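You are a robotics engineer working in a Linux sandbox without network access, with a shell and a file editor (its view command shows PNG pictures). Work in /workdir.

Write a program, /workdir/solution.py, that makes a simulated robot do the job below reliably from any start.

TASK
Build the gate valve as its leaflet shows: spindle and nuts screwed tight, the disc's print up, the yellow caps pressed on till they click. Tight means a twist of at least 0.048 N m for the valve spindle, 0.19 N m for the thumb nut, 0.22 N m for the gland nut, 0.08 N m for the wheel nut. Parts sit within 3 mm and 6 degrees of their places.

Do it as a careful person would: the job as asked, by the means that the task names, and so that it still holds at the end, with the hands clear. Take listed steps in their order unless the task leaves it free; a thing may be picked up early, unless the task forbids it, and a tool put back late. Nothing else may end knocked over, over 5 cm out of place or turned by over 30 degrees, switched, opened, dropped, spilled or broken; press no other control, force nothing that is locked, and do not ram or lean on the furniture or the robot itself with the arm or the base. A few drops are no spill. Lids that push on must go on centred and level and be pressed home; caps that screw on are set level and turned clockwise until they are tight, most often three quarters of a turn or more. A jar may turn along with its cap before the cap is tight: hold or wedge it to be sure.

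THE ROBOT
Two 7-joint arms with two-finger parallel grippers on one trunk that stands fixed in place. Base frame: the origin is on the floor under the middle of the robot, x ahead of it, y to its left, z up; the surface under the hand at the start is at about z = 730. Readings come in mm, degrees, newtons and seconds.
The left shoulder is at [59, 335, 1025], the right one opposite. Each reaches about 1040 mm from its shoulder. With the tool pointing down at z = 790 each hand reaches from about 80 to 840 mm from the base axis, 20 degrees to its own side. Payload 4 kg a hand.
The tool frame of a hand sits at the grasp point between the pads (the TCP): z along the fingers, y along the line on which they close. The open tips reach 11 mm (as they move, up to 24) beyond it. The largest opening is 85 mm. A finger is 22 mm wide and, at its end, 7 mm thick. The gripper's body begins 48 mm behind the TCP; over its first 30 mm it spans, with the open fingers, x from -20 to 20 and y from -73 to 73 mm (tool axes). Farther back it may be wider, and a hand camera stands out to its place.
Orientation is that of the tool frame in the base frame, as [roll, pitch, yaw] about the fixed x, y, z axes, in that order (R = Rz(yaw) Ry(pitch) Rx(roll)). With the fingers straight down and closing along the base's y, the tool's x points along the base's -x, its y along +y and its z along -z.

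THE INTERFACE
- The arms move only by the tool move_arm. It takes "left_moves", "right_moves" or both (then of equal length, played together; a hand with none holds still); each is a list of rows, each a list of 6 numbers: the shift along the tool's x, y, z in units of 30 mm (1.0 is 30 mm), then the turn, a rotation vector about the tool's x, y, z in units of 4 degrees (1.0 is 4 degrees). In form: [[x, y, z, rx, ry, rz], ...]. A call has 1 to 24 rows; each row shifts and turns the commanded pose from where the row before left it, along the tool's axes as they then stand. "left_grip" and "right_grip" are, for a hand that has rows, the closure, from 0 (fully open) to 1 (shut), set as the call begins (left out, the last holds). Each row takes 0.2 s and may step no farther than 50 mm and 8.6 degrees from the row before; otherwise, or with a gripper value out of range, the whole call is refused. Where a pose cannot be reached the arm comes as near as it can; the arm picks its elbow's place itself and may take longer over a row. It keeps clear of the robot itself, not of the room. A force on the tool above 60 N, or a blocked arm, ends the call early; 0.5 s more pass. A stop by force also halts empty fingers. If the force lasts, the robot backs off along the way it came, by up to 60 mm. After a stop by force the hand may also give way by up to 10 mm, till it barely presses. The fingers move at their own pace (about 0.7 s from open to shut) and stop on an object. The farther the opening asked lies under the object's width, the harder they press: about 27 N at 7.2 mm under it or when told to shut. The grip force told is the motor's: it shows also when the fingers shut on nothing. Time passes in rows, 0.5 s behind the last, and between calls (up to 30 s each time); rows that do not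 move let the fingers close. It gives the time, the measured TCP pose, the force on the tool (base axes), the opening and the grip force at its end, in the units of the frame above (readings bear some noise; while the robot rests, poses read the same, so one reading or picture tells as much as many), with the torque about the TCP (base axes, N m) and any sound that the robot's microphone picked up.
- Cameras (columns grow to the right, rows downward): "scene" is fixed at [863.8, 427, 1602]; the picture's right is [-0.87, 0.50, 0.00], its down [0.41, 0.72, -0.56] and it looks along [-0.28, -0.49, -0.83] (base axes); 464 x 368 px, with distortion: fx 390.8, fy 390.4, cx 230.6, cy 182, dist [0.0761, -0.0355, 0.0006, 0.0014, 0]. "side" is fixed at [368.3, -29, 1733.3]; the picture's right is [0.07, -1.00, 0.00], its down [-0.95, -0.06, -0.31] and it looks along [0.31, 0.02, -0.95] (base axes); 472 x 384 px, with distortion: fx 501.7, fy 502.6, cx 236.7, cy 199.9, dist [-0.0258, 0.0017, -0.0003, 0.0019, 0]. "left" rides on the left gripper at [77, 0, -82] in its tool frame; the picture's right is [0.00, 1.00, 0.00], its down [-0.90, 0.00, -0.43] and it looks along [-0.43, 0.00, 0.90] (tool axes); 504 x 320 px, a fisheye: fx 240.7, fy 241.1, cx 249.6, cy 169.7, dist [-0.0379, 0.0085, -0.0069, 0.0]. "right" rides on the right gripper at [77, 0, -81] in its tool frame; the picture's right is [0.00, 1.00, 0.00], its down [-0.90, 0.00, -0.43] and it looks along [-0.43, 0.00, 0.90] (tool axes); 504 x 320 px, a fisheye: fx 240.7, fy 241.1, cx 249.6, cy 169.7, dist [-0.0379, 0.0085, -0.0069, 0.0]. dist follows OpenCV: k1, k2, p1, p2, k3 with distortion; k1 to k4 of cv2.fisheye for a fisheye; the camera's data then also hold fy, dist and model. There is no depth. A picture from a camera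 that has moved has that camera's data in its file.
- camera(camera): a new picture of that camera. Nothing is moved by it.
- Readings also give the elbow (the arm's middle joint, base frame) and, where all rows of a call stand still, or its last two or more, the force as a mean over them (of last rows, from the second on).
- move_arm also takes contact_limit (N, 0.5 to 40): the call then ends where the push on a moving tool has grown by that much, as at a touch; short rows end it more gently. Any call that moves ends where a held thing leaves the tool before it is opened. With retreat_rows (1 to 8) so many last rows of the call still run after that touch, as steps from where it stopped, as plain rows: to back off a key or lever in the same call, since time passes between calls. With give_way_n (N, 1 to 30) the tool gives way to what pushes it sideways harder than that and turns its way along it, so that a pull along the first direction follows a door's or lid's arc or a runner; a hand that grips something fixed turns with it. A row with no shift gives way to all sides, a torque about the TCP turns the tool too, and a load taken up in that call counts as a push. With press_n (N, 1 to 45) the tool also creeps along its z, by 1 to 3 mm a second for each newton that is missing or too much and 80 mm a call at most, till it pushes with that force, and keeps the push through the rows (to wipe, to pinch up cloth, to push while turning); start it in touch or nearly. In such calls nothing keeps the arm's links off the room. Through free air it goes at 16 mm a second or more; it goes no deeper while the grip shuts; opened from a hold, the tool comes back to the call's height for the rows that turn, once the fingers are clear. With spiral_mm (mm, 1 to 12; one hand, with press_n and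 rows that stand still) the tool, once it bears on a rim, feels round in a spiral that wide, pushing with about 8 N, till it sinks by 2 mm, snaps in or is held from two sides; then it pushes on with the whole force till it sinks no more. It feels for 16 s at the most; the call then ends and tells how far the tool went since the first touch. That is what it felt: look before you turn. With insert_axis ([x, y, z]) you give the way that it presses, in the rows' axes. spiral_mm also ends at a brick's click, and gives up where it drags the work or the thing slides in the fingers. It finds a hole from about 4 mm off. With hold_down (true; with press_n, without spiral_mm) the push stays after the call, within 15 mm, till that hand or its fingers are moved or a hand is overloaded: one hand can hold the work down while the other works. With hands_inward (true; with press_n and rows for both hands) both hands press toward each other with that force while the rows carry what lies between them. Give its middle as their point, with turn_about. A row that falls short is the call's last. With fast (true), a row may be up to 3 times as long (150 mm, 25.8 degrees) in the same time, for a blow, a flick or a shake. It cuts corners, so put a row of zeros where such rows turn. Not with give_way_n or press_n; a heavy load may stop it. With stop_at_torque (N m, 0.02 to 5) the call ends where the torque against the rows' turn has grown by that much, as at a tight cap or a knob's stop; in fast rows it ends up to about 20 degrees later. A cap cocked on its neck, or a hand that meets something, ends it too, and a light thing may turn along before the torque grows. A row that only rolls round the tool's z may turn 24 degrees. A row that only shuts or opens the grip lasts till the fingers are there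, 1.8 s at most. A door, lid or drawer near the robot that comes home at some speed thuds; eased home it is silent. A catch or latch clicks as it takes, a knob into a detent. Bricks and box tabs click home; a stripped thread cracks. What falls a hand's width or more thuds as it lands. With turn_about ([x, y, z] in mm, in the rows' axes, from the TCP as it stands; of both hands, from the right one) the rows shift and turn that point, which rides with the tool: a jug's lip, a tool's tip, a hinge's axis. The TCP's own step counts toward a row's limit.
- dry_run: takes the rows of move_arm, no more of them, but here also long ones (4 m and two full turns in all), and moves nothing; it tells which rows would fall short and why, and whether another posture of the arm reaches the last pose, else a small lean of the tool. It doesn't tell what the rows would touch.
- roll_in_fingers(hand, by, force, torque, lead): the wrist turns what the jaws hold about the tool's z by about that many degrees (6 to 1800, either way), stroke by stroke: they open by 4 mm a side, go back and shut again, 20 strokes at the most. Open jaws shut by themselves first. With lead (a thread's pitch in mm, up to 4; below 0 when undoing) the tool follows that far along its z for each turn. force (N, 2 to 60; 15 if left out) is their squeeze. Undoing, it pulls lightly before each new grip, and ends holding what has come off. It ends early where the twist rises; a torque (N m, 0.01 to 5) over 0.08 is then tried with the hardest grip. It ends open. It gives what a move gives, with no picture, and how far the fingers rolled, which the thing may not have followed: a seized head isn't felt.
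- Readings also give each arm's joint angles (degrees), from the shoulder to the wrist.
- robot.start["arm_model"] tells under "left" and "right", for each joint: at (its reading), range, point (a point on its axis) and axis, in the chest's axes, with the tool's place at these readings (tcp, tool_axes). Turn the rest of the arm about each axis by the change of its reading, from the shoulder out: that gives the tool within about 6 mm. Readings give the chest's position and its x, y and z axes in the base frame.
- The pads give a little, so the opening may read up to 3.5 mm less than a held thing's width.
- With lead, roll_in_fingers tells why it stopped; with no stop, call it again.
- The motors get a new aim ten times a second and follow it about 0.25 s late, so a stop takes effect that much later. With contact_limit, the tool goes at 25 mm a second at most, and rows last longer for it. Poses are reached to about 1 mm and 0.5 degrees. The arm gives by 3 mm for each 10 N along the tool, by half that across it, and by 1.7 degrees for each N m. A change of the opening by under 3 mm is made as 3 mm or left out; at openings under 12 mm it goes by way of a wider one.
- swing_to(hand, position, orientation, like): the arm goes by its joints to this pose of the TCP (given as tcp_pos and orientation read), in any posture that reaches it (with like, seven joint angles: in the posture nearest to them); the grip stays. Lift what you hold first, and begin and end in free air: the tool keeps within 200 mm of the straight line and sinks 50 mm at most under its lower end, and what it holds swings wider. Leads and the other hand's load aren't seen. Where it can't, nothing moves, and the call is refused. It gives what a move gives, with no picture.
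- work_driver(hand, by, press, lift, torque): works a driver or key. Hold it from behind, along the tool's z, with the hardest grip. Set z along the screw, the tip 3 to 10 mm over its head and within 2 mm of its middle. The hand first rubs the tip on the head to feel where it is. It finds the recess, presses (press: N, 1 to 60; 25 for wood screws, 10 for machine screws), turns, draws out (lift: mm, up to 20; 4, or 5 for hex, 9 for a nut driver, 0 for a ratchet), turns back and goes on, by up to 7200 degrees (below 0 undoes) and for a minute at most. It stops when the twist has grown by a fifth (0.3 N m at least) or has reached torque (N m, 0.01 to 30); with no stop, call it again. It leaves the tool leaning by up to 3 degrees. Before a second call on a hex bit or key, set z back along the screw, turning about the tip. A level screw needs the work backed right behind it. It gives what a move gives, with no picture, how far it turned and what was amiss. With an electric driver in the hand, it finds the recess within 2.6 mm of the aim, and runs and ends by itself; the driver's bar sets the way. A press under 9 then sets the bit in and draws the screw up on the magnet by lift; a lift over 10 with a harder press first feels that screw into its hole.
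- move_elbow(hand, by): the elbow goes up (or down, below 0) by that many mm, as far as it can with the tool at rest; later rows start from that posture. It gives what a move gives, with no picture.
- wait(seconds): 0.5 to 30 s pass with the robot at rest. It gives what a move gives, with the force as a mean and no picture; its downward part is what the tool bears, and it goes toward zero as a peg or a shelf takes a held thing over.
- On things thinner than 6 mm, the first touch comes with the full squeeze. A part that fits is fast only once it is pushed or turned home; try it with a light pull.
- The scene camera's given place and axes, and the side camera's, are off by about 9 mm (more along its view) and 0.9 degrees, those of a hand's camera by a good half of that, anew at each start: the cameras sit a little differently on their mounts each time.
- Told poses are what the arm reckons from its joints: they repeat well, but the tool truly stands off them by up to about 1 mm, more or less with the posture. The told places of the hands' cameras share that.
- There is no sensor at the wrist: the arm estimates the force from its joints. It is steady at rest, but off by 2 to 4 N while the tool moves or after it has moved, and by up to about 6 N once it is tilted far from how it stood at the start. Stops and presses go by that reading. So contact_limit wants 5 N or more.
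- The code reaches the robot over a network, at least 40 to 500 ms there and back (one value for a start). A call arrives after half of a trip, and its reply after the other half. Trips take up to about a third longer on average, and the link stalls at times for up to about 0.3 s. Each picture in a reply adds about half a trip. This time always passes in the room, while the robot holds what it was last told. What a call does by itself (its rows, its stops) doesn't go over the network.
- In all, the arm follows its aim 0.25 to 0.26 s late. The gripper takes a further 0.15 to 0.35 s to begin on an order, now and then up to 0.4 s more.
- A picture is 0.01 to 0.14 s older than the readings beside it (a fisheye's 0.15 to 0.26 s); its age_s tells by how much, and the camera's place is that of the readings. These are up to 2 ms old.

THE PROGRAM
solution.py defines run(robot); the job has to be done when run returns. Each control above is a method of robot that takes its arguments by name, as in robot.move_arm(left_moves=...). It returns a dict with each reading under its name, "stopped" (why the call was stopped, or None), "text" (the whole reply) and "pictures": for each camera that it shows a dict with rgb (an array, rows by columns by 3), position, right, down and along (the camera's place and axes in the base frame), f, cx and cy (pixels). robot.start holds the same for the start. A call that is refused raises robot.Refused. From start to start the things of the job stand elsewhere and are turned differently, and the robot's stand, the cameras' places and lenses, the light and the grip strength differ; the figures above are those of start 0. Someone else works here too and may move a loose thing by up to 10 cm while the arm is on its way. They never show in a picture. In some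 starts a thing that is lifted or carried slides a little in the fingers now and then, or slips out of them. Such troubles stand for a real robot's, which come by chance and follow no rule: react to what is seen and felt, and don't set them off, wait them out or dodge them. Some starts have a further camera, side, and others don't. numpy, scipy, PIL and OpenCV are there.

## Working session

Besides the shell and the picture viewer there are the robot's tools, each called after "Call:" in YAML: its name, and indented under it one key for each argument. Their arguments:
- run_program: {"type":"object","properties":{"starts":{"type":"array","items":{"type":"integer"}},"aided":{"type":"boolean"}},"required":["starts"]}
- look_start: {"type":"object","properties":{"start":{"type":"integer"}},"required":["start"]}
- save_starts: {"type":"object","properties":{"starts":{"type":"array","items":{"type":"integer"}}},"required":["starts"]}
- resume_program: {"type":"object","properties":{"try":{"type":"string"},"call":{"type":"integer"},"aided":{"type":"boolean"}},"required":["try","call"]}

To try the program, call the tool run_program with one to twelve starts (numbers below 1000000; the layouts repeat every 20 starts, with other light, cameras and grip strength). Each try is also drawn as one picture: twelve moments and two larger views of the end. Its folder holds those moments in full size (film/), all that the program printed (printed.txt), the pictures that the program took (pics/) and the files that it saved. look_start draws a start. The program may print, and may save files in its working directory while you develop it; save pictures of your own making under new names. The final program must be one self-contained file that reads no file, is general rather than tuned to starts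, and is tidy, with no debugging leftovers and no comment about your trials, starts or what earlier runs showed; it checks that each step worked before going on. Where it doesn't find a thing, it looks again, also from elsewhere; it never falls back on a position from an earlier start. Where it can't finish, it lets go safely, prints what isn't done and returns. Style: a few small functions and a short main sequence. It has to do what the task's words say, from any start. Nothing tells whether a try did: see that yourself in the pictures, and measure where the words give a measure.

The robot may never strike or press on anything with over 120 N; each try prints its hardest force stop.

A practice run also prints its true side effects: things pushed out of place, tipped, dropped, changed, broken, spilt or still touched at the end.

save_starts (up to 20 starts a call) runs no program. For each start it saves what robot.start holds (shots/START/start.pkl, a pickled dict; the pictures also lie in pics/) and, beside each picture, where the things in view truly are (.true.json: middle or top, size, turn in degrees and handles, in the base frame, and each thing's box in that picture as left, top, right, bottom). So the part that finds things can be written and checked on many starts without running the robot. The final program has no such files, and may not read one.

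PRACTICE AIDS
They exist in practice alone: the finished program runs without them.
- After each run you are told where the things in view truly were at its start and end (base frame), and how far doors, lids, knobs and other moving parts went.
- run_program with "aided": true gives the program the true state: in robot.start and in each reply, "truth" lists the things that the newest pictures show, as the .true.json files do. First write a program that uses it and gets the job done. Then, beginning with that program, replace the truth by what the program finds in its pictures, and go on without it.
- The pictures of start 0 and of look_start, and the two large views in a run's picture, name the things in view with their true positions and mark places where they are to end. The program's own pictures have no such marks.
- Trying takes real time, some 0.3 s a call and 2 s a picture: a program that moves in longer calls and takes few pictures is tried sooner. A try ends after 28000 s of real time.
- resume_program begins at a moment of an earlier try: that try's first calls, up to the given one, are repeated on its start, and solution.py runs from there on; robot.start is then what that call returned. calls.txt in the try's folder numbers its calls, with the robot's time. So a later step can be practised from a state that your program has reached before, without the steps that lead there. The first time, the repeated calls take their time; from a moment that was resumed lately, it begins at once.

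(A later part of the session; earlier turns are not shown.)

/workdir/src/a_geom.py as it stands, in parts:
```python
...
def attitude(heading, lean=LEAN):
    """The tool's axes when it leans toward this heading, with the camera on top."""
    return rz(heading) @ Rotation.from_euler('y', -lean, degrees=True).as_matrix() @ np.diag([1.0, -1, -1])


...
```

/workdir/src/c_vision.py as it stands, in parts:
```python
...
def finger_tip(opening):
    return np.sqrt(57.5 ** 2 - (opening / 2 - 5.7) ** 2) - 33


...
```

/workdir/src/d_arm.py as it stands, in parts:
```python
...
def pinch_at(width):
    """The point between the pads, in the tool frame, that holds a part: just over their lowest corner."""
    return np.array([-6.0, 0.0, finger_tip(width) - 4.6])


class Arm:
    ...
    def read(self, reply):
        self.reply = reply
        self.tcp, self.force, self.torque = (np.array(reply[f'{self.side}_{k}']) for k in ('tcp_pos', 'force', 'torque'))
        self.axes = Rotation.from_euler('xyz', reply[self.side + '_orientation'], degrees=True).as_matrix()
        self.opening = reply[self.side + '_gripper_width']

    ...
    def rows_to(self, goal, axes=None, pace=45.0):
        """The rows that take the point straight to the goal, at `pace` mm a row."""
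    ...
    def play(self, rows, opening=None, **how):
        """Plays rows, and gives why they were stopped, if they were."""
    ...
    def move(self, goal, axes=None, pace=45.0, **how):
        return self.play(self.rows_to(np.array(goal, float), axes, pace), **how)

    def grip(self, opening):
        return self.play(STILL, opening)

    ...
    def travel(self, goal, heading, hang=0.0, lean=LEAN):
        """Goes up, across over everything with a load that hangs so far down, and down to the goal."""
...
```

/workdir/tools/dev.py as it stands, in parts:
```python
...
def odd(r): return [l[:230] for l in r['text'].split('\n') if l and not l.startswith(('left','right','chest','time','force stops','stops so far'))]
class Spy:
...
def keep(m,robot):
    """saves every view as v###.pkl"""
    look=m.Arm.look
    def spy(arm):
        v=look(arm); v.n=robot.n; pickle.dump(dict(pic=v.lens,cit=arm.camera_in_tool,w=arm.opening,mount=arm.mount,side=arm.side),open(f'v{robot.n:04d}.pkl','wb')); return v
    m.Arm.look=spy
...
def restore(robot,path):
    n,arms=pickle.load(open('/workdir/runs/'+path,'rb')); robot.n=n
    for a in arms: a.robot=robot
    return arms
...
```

Call:
resume_program:
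  try: "023_start0"
  call: 831

```text
start 0: the program ran to its end; ended at 1927 s after 77 calls; force stops 0; side effects: none; picture: runs/025_start0/film.png
truly, at the start (base frame, mm): gate wedge middle [735.0, 276.0, 785.0], turned -96.0 degrees; thrust washer middle [724.0, 163.0, 757.0], turned -96.0 degrees; bonnet gasket middle [571.0, 238.0, 758.0], turned -96.0 degrees; valve bonnet middle [621.0, 33.0, 762.0], turned -76.0 degrees; bonnet washer middle [744.0, -276.0, 757.0], turned -110.0 degrees; bonnet washer middle [692.0, -257.0, 757.0], turned -110.0 degrees; packing ring middle [660.0, 283.0, 757.0], turned -96.0 degrees; packing ring middle [654.0, 229.0, 757.0], turned -96.0 degrees; packing ring middle [648.0, 176.0, 757.0], turned -96.0 degrees; packing gland middle [640.0, -238.0, 754.0], turned -110.0 degrees; spare handwheel middle [611.0, -122.0, 734.0], turned -49.0 degrees; wheel disc middle [622.0, -288.0, 757.0], turned -110.0 degrees; valve spindle middle [730.0, 216.0, 807.0], turned -96.0 degrees; thumb nut middle [725.0, -326.0, 755.0], turned -110.0 degrees; stud cap middle [706.0, -377.0, 755.0], turned -110.0 degrees; thumb nut middle [673.0, -307.0, 755.0], turned -110.0 degrees
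truly, at the end (base frame, mm): bonnet gasket middle [739.0, -21.0, 809.0], turned -90.0 degrees; valve bonnet middle [740.0, -19.0, 843.0], turned -90.0 degrees; spare handwheel middle [611.0, -122.0, 734.0], turned -49.0 degrees; wheel disc middle [622.0, -288.0, 757.0], turned -110.0 degrees; valve spindle middle [740.0, -20.0, 865.0], turned -90.0 degrees; thumb nut middle [740.0, -74.0, 829.0], turned -53.0 degrees; stud cap middle [740.0, -74.0, 846.0], turned -84.0 degrees; thumb nut middle [740.0, 34.0, 829.0], turned -163.0 degrees; stud cap middle [740.0, 34.0, 846.0], turned -144.0 degrees; gland nut middle [740.0, -19.0, 877.0], turned -47.0 degrees; wheel nut middle [603.0, -339.0, 754.0], turned -110.0 degrees; gate valve leaflet middle [976.0, -78.0, 863.0], turned -93.0 degrees; slotted parts board middle [646.0, 230.0, 752.0], turned -96.0 degrees; pegged parts board middle [645.0, -297.0, 745.0], turned -110.0 degrees
(0, 0, 0) [-0.87 -0.5   0.  ] -0.1/3 0.1/8 0.1/11 1.4/14 3.0/14 34.0
(0, 0, 0) [0.87 0.5  0.  ] 0.0/5 -0.0/8 0.2/12 1.8/11 4.2/11 33.7
(0, 0, 0) [0. 0. 1.] 0.0/2 0.0/5 0.1/7 0.1/9 0.3/11 0.4/12 1.0/13 2.2/13 4.4/13 32.9
(6, 0, -7) [-0.87 -0.5   0.  ] 0.0/3 0.1/8 0.1/14 0.1/17 0.3/21 0.4/26 1.8/26 8.1/16 33.7
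(6, 0, -7) [0.87 0.5  0.  ] 0.0/5 0.1/7 0.2/12 0.3/16 0.6/19 4.0/18 33.3
(6, 0, -7) [0. 0. 1.] -0.0/3 -0.0/5 0.1/7 0.1/9 0.0/11 0.1/14 0.1/15 0.2/16 0.2/18 0.3/18 0.2/18 0.3/18 33.7
```

```bash
cd /workdir; cat > solution.py <<'EOF'
import sys; sys.path.insert(0,'/workdir/tools')
from ex import *
def slide(R,c,lean,hd=30):
    res=[]
    for d in ((-1,0,0),(1,0,0)):
        R.move(c,attitude(hd,lean)); R.play(STILL*2); R.grip(0); d=rz(hd)@d; a0=R.at; F0=R.force; out=[]
        for k in range(14):
            step=(d@R.aim[1]/30).tolist()+[0,0,0]
            R.read(R.robot.move_arm(right_moves=[step]*(2 if k else 4))); out.append(-(R.force-F0)@d)
            if (R.at-a0)@d>1.5: break
        res.append(f'{max(out):.0f}({2*k+4}mm)')
        R.read(R.robot.move_arm(right_moves=[(-np.array(step)*(k+2)).tolist()]*2,right_grip=.5))
    return res
def run(robot):
    robot=dev.Spy(robot); dev.keep(m,robot)
    arms=L,R=dev.restore(robot,'023_start0/ck_gnut2.pkl'); n=R.axis
    top=np.r_[n[:2],887.5]; R.point=np.array([-11,0,finger_tip(34)]); R.move(top+UP*20,attitude(30))
    for lean,h,back in ((38,6,-1),(38,10,-1),(38,15,-1),(38,20,-1),(38,25,-1),(38,15,5),(38,15,-8),(20,15,-7),(20,20,-7),(55,15,5),(55,15,12)):
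        c=top-UP*h+rz(30)@[back,0,0]
        print(lean,h,back,*slide(R,c,lean))
    R.move(top+UP*55)
EOF
```

```text
(no output)
```

Call:
resume_program:
  try: "023_start0"
  call: 831

```text
start 0: the program ran to its end; ended at 2053 s after 183 calls; force stops 0; side effects: none; picture: runs/026_start0/film.png
truly, at the start (base frame, mm): gate wedge middle [735.0, 276.0, 785.0], turned -96.0 degrees; thrust washer middle [724.0, 163.0, 757.0], turned -96.0 degrees; bonnet gasket middle [571.0, 238.0, 758.0], turned -96.0 degrees; valve bonnet middle [621.0, 33.0, 762.0], turned -76.0 degrees; bonnet washer middle [744.0, -276.0, 757.0], turned -110.0 degrees; bonnet washer middle [692.0, -257.0, 757.0], turned -110.0 degrees; packing ring middle [660.0, 283.0, 757.0], turned -96.0 degrees; packing ring middle [654.0, 229.0, 757.0], turned -96.0 degrees; packing ring middle [648.0, 176.0, 757.0], turned -96.0 degrees; packing gland middle [640.0, -238.0, 754.0], turned -110.0 degrees; spare handwheel middle [611.0, -122.0, 734.0], turned -49.0 degrees; wheel disc middle [622.0, -288.0, 757.0], turned -110.0 degrees; valve spindle middle [730.0, 216.0, 807.0], turned -96.0 degrees; thumb nut middle [725.0, -326.0, 755.0], turned -110.0 degrees; stud cap middle [706.0, -377.0, 755.0], turned -110.0 degrees; thumb nut middle [673.0, -307.0, 755.0], turned -110.0 degrees
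truly, at the end (base frame, mm): bonnet gasket middle [739.0, -21.0, 809.0], turned -90.0 degrees; valve bonnet middle [740.0, -19.0, 843.0], turned -90.0 degrees; spare handwheel middle [611.0, -122.0, 734.0], turned -49.0 degrees; wheel disc middle [622.0, -288.0, 757.0], turned -110.0 degrees; valve spindle middle [740.0, -20.0, 865.0], turned -90.0 degrees; thumb nut middle [740.0, -74.0, 829.0], turned -53.0 degrees; stud cap middle [740.0, -74.0, 846.0], turned -84.0 degrees; thumb nut middle [740.0, 34.0, 829.0], turned -163.0 degrees; stud cap middle [740.0, 34.0, 846.0], turned -144.0 degrees; gland nut middle [740.0, -19.0, 877.0], turned -46.0 degrees; wheel nut middle [603.0, -339.0, 754.0], turned -110.0 degrees; gate valve leaflet middle [976.0, -78.0, 863.0], turned -93.0 degrees; slotted parts board middle [646.0, 230.0, 752.0], turned -96.0 degrees; pegged parts board middle [645.0, -297.0, 745.0], turned -110.0 degrees
38 6 -1 14(10mm) 19(10mm)
38 10 -1 14(10mm) 16(10mm)
38 15 -1 15(10mm) 14(10mm)
38 20 -1 16(10mm) 15(8mm)
38 25 -1 22(14mm) 21(12mm)
38 15 5 17(10mm) 13(10mm)
38 15 -8 14(10mm) 12(8mm)
20 15 -7 17(10mm) 15(10mm)
20 20 -7 23(14mm) 22(14mm)
55 15 5 18(10mm) 17(10mm)
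55 15 12 17(12mm) 12(8mm)
```

```bash
cd /workdir; python3 - <<'EOF'
s=open('solution.py').read()
s=s.replace("res.append(f'{max(out):.0f}({2*k+4}mm)')","res.append(f'{max(out):.0f}N({2*k+4-(R.at-a0)@d:.1f}mm w{R.opening})')")
s=s.replace("((38,6,-1),(38,10,-1),(38,15,-1),(38,20,-1),(38,25,-1),(38,15,5),(38,15,-8),(20,15,-7),(20,20,-7),(55,15,5),(55,15,12))","((38,18,-1),(38,22,-1),(38,24,-1),(38,27,-1),(38,31,-1),(20,13,-7),(20,16,-7),(20,18,-7),(20,20,-7),(20,24,-7),(20,15,-2),(55,15,15),(55,20,10),(55,20,16),(70,15,10),(70,15,18),(70,15,26))")
s=s.replace("print(lean,h,back,","print(lean,h,back,f'depth {back*np.sin(np.radians(lean))+h*np.cos(np.radians(lean)):.1f}',")
open('solution.py','w').write(s)
EOF
```

```text
(no output)
```

Call:
resume_program:
  try: "023_start0"
  call: 831

```text
start 0: the program ran to its end; ended at 2202 s after 297 calls; force stops 0; side effects: none; picture: runs/027_start0/film.png
truly, at the start (base frame, mm): gate wedge middle [735.0, 276.0, 785.0], turned -96.0 degrees; thrust washer middle [724.0, 163.0, 757.0], turned -96.0 degrees; bonnet gasket middle [571.0, 238.0, 758.0], turned -96.0 degrees; valve bonnet middle [621.0, 33.0, 762.0], turned -76.0 degrees; bonnet washer middle [744.0, -276.0, 757.0], turned -110.0 degrees; bonnet washer middle [692.0, -257.0, 757.0], turned -110.0 degrees; packing ring middle [660.0, 283.0, 757.0], turned -96.0 degrees; packing ring middle [654.0, 229.0, 757.0], turned -96.0 degrees; packing ring middle [648.0, 176.0, 757.0], turned -96.0 degrees; packing gland middle [640.0, -238.0, 754.0], turned -110.0 degrees; spare handwheel middle [611.0, -122.0, 734.0], turned -49.0 degrees; wheel disc middle [622.0, -288.0, 757.0], turned -110.0 degrees; valve spindle middle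 [730.0, 216.0, 807.0], turned -96.0 degrees; thumb nut middle [725.0, -326.0, 755.0], turned -110.0 degrees; stud cap middle [706.0, -377.0, 755.0], turned -110.0 degrees; thumb nut middle [673.0, -307.0, 755.0], turned -110.0 degrees
truly, at the end (base frame, mm): bonnet gasket middle [739.0, -21.0, 809.0], turned -90.0 degrees; valve bonnet middle [740.0, -19.0, 843.0], turned -90.0 degrees; spare handwheel middle [611.0, -122.0, 734.0], turned -49.0 degrees; wheel disc middle [622.0, -288.0, 757.0], turned -110.0 degrees; valve spindle middle [740.0, -20.0, 865.0], turned -90.0 degrees; thumb nut middle [740.0, -74.0, 829.0], turned -53.0 degrees; stud cap middle [740.0, -74.0, 846.0], turned -84.0 degrees; thumb nut middle [740.0, 34.0, 829.0], turned -163.0 degrees; stud cap middle [740.0, 34.0, 846.0], turned -144.0 degrees; gland nut middle [740.0, -19.0, 877.0], turned -45.0 degrees; wheel nut middle [603.0, -339.0, 754.0], turned -110.0 degrees; gate valve leaflet middle [976.0, -78.0, 863.0], turned -93.0 degrees; slotted parts board middle [646.0, 230.0, 752.0], turned -96.0 degrees; pegged parts board middle [645.0, -297.0, 745.0], turned -110.0 degrees
38 18 -1 depth 13.6 16N(7.3mm w34.0) 14N(7.6mm w34.0)
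38 22 -1 depth 16.7 21N(7.2mm w33.7) 18N(7.9mm w33.7)
38 24 -1 depth 18.3 20N(7.3mm w33.7) 19N(6.8mm w33.7)
38 27 -1 depth 20.7 24N(7.7mm w33.3) 20N(9.1mm w33.3)
38 31 -1 depth 23.8 25N(7.2mm w33.3) 21N(7.1mm w32.9)
20 13 -7 depth 9.8 14N(7.0mm w33.3) 12N(7.0mm w33.3)
20 16 -7 depth 12.6 18N(7.3mm w33.3) 18N(8.3mm w33.3)
20 18 -7 depth 14.5 22N(8.1mm w33.3) 19N(9.7mm w33.3)
20 20 -7 depth 16.4 20N(8.7mm w33.3) 21N(7.5mm w33.3)
20 24 -7 depth 20.2 21N(8.0mm w33.3) 19N(6.4mm w33.3)
20 15 -2 depth 13.4 21N(8.8mm w33.3) 14N(7.6mm w33.3)
55 15 15 depth 20.9 16N(7.7mm w32.9) 13N(6.4mm w32.9)
55 20 10 depth 19.7 25N(12.3mm w33.3) 22N(10.4mm w33.3)
55 20 16 depth 24.6 21N(9.0mm w32.9) 16N(6.2mm w32.9)
70 15 10 depth 14.5 24N(11.7mm w33.3) 17N(7.8mm w33.3)
70 15 18 depth 22.0 14N(7.8mm w32.9) 12N(6.4mm w32.9)
70 15 26 depth 29.6 17N(7.2mm w32.9) 12N(6.6mm w32.6)
```

```bash
cd /workdir; cat > solution.py <<'EOF'
import sys; sys.path.insert(0,'/workdir/tools')
from ex import *
def sweep(R,c,hs,w,name):
    R.move(c,attitude(hs[0]+12)); R.play(STILL*2); R.grip(w); out=[]
    for h in hs:
        R.move(c,attitude(h)); y=0
        if w==0: y=[t['yaw'] for t in R.robot.camera(camera='scene')['truth'] if t['name']==name][0]
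        out.append((R.heading,y,R.torque[2],-R.torque@R.axes[:,2],*(R.force@rz(h))))
    R.grip(43); return np.array(out)
def run(robot):
    robot=dev.Spy(robot); dev.keep(m,robot)
    arms=L,R=dev.restore(robot,'022_start0/ck_gnut1.pkl'); n=R.axis; robot.n=788
    R.read(robot.wait(seconds=.5)); R.aim=R.tcp,R.axes
    c=np.r_[n[:2],881]
    R.grip(0); R.move(c,attitude(40)); R.grip(43)
    hs=np.arange(70,5,-3.)
    b=sweep(R,c,hs,43,''); a=sweep(R,c,hs,0,'gland nut'); a2=sweep(R,c,hs,0,'gland nut')
    print(np.c_[a[:,:2],b[:,2:4],(a-b)[:,2:4],a2[:,1],(a2-b)[:,2:4],(a-b)[:,4:6]])
EOF
```

```text
(no output)
```

Call:
resume_program:
  try: "023_start0"
  call: 788
  aided: true

```text
start 0: the program ran to its end; ended at 1814 s after 126 calls; force stops 0; side effects: none; picture: runs/028_start0/film.png
truly, at the start (base frame, mm): gate wedge middle [735.0, 276.0, 785.0], turned -96.0 degrees; thrust washer middle [724.0, 163.0, 757.0], turned -96.0 degrees; bonnet gasket middle [571.0, 238.0, 758.0], turned -96.0 degrees; valve bonnet middle [621.0, 33.0, 762.0], turned -76.0 degrees; bonnet washer middle [744.0, -276.0, 757.0], turned -110.0 degrees; bonnet washer middle [692.0, -257.0, 757.0], turned -110.0 degrees; packing ring middle [660.0, 283.0, 757.0], turned -96.0 degrees; packing ring middle [654.0, 229.0, 757.0], turned -96.0 degrees; packing ring middle [648.0, 176.0, 757.0], turned -96.0 degrees; packing gland middle [640.0, -238.0, 754.0], turned -110.0 degrees; spare handwheel middle [611.0, -122.0, 734.0], turned -49.0 degrees; wheel disc middle [622.0, -288.0, 757.0], turned -110.0 degrees; valve spindle middle [730.0, 216.0, 807.0], turned -96.0 degrees; thumb nut middle [725.0, -326.0, 755.0], turned -110.0 degrees; stud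 cap middle [706.0, -377.0, 755.0], turned -110.0 degrees; thumb nut middle [673.0, -307.0, 755.0], turned -110.0 degrees
truly, at the end (base frame, mm): bonnet gasket middle [739.0, -21.0, 809.0], turned -90.0 degrees; valve bonnet middle [740.0, -19.0, 843.0], turned -90.0 degrees; spare handwheel middle [611.0, -122.0, 734.0], turned -49.0 degrees; wheel disc middle [622.0, -288.0, 757.0], turned -110.0 degrees; valve spindle middle [740.0, -20.0, 865.0], turned -90.0 degrees; thumb nut middle [740.0, -74.0, 829.0], turned -53.0 degrees; stud cap middle [740.0, -74.0, 846.0], turned -84.0 degrees; thumb nut middle [740.0, 34.0, 829.0], turned -163.0 degrees; stud cap middle [740.0, 34.0, 846.0], turned -144.0 degrees; gland nut middle [740.0, -19.0, 877.0], turned -48.0 degrees; wheel nut middle [603.0, -339.0, 754.0], turned -110.0 degrees; gate valve leaflet middle [976.0, -78.0, 863.0], turned -93.0 degrees; slotted parts board middle [646.0, 230.0, 752.0], turned -96.0 degrees; pegged parts board middle [645.0, -297.0, 745.0], turned -110.0 degrees
[[ 69.84 -16.     0.14   0.18  -0.1   -0.23 -48.     0.12   0.36   0.71  -5.17]
 [ 67.08 -18.     0.04   0.07  -0.04  -0.04 -48.    -0.21  -0.     3.12  -4.54]
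 [ 63.92 -21.    -0.05   0.02  -0.12  -0.04 -48.    -0.3   -0.31   2.97  -2.44]
 [ 61.04 -24.     0.03   0.05   0.1    0.1  -47.    -0.31  -0.23   1.97  -4.17]
 [ 58.16 -26.     0.08   0.1    0.2    0.12 -47.     0.01   0.01   4.46  -6.76]
 [ 54.78 -27.    -0.07  -0.02   0.17   0.19 -48.     0.31   0.25   2.02  -4.45]
 [ 51.96 -27.     0.14   0.17  -0.33  -0.3  -48.     0.33   0.15   3.54  -3.07]
 [ 49.32 -27.     0.1    0.23   0.13  -0.13 -48.     0.15   0.16  -0.12  -4.74]
 [ 46.24 -30.     0.14   0.19   0.19   0.06 -48.     0.09   0.16  -0.86  -4.72]
 [ 42.96 -33.     0.23   0.19  -0.09   0.09 -48.     0.05   0.12   0.03  -2.76]
 [ 40.01 -35.     0.09   0.1    0.14   0.11 -48.     0.15   0.11  -0.58  -3.95]
 [ 37.12 -37.     0.12   0.14   0.27   0.22 -48.     0.02   0.15  -1.15  -6.02]
 [ 34.14 -40.     0.2    0.16   0.18   0.31 -48.    -0.08   0.15  -0.65  -2.58]
 [ 31.   -43.     0.29   0.25   0.34   0.15 -48.     0.03  -0.01  -0.86  -5.9 ]
 [ 28.4  -45.     0.36   0.18   0.32   0.31 -48.     0.1    0.08   0.12  -4.25]
 [ 25.12 -47.     0.38   0.25   0.38   0.29 -48.     0.32   0.28  -3.48  -5.33]
 [ 22.04 -47.     0.33   0.12   0.23   0.36 -48.     0.7    0.56  -4.3   -3.98]
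 [ 18.84 -47.     0.17  -0.01   0.43   0.5  -48.     0.38   0.44   0.97  -4.56]
 [ 15.66 -47.     0.3    0.14   0.43   0.19 -48.     0.36   0.26   2.41  -7.56]
 [ 12.84 -47.     0.58   0.24  -0.05   0.06 -48.     0.08   0.14   2.5   -5.19]
 [  9.82 -48.     0.48   0.23   0.14  -0.01 -48.     0.07   0.18   0.11  -5.71]
 [  7.04 -48.     0.45   0.28   0.15  -0.   -48.     0.06  -0.01   1.28  -5.19]]
```

```bash
cd /workdir; cat > solution.py <<'EOF'
import sys; sys.path.insert(0,'/workdir/tools')
from ex import *
def one(A,c,h0,h1,lean,tag,step=8.4,fast=False):
    A.move(c,attitude(h0,lean)); rows=list(STILL*5)
    n=int(np.ceil((h0-h1)/step))
    for k in range(1,n+1):
        rows+=A.rows_to(c,attitude(h0+(h1-h0)*k/n,lean)) if not fast else [big(A,c,attitude(h0+(h1-h0)*k/n,lean))]
    A.play(rows+STILL*2,0,**({'fast':True} if fast else {})); T=-A.torque@A.axes[:,2]; w=A.opening; o=dev.odd(A.reply)
    A.grip(34); T2=-A.torque@A.axes[:,2]
    r=A.robot.camera(camera='scene'); print(tag,[t['yaw'] for t in r['truth'] if t['name']=='thumb nut'],f'T {T:.2f} {T2:.2f} w',w,*o)
def big(A,goal,axes):
    tcp=goal-axes@A.point; turn=Rotation.from_matrix(A.aim[1].T@axes).as_rotvec(degrees=True); row=[*((tcp-A.aim[0])@A.aim[1]/30).tolist(),*(turn/4).tolist()]; A.aim=tcp,axes; return row
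def run(robot):
    robot=dev.Spy(robot); dev.keep(m,robot)
    arms=L,R=dev.restore(robot,'019_start0/ck_nuts.pkl')
    c=np.r_[R.studs[1][:2],829]; R.point=pinch_at(25); R.grip(34); R.travel(c+UP*30,70); R.move(c)
    for k in range(3): one(R,c,85,10,38,'base')
    for k in range(3): one(R,c,85,10,38,'fast',25,True)
    for k in range(2): one(R,c,85,65,38,'slow',1.2)
    R.move(c+UP*6,attitude(70))
    for lean,back in ((20,-5),(55,5),(70,9)):
        R.point=np.array([-11,0,finger_tip(25)])
        for k in range(3):
            R.point=np.array([-11,0,finger_tip(25)]); L_=np.radians(lean); R.point=R.point+[-back*np.cos(L_),0,-back*np.sin(L_)]
            cc=np.r_[c[:2],821.5]
            if k==0: R.move(cc+UP*6,attitude(70,lean))
            one(R,cc,75,15,lean,f'lean{lean}')
        R.move(cc+UP*6)
    R.move(c+UP*60)
EOF
```

```text
(no output)
```

Call:
resume_program:
  try: "019_start0"
  call: 560
  aided: true

```text
start 0: the program ran to its end; ended at 1452 s after 81 calls; force stops 1, the hardest at 70 N; side effects: none; picture: runs/029_start0/film.png
truly, at the start (base frame, mm): gate wedge middle [735.0, 276.0, 785.0], turned -96.0 degrees; thrust washer middle [724.0, 163.0, 757.0], turned -96.0 degrees; bonnet gasket middle [571.0, 238.0, 758.0], turned -96.0 degrees; valve bonnet middle [621.0, 33.0, 762.0], turned -76.0 degrees; bonnet washer middle [744.0, -276.0, 757.0], turned -110.0 degrees; bonnet washer middle [692.0, -257.0, 757.0], turned -110.0 degrees; packing ring middle [660.0, 283.0, 757.0], turned -96.0 degrees; packing ring middle [654.0, 229.0, 757.0], turned -96.0 degrees; packing ring middle [648.0, 176.0, 757.0], turned -96.0 degrees; packing gland middle [640.0, -238.0, 754.0], turned -110.0 degrees;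 spare handwheel middle [611.0, -122.0, 734.0], turned -49.0 degrees; wheel disc middle [622.0, -288.0, 757.0], turned -110.0 degrees; valve spindle middle [730.0, 216.0, 807.0], turned -96.0 degrees; thumb nut middle [725.0, -326.0, 755.0], turned -110.0 degrees; stud cap middle [706.0, -377.0, 755.0], turned -110.0 degrees; thumb nut middle [673.0, -307.0, 755.0], turned -110.0 degrees
truly, at the end (base frame, mm): gate wedge middle [740.0, -20.0, 787.0], turned -90.0 degrees; thrust washer middle [740.0, -20.0, 835.0], turned -95.0 degrees; bonnet gasket middle [739.0, -21.0, 809.0], turned -90.0 degrees; valve bonnet middle [740.0, -19.0, 843.0], turned -90.0 degrees; bonnet washer middle [740.0, -75.0, 821.0], turned -92.0 degrees; bonnet washer middle [740.0, 33.0, 821.0], turned -154.0 degrees; packing ring middle [660.0, 283.0, 757.0], turned -96.0 degrees; packing ring middle [654.0, 229.0, 757.0], turned -96.0 degrees; packing ring middle [648.0, 176.0, 757.0], turned -96.0 degrees; packing gland middle [640.0, -238.0, 754.0], turned -110.0 degrees; spare handwheel middle [611.0, -122.0, 734.0], turned -49.0 degrees; wheel disc middle [622.0, -288.0, 757.0], turned -110.0 degrees; valve spindle middle [740.0, -20.0, 865.0], turned -90.0 degrees; thumb nut middle [740.0, -74.0, 829.0], turned -61.0 degrees; stud cap middle [706.0, -377.0, 755.0], turned -110.0 degrees; thumb nut middle [740.0, 34.0, 829.0], turned -164.0 degrees
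base [-54.0, -164.0] T 0.36 0.22 w 24.8
base [-54.0, -164.0] T -0.05 -0.06 w 24.8
base [-55.0, -164.0] T 0.11 0.12 w 24.8
fast [-55.0, -164.0] T 0.30 0.17 w 24.8
fast [-56.0, -164.0] T 0.38 0.11 w 24.8
fast [-56.0, -164.0] T 0.32 0.13 w 24.8
slow [-57.0, -164.0] T 0.22 0.03 w 24.8
slow [-58.0, -164.0] T 0.10 -0.03 w 24.8
lean20 [-58.0, -164.0] T 0.24 0.05 w 24.4
lean20 [-59.0, -164.0] T 0.29 0.17 w 24.4
lean20 [-59.0, -164.0] T 0.28 0.18 w 24.1
lean55 [-59.0, -164.0] T 0.31 0.10 w 24.1
lean55 [-60.0, -164.0] T 0.10 0.07 w 24.1
lean55 [-60.0, -164.0] T 0.20 0.11 w 24.1
lean70 [-60.0, -164.0] T 0.23 0.15 w 24.1
lean70 [-61.0, -164.0] T 0.21 0.12 w 24.1
lean70 [-61.0, -164.0] T 0.17 0.07 w 24.1
```

```bash
cd /workdir; grep -n -i -B2 -A1 "stopped\|force" runs/029_start0/log.txt | cut -c1-330 | head -20
```

```text
(no output)
```

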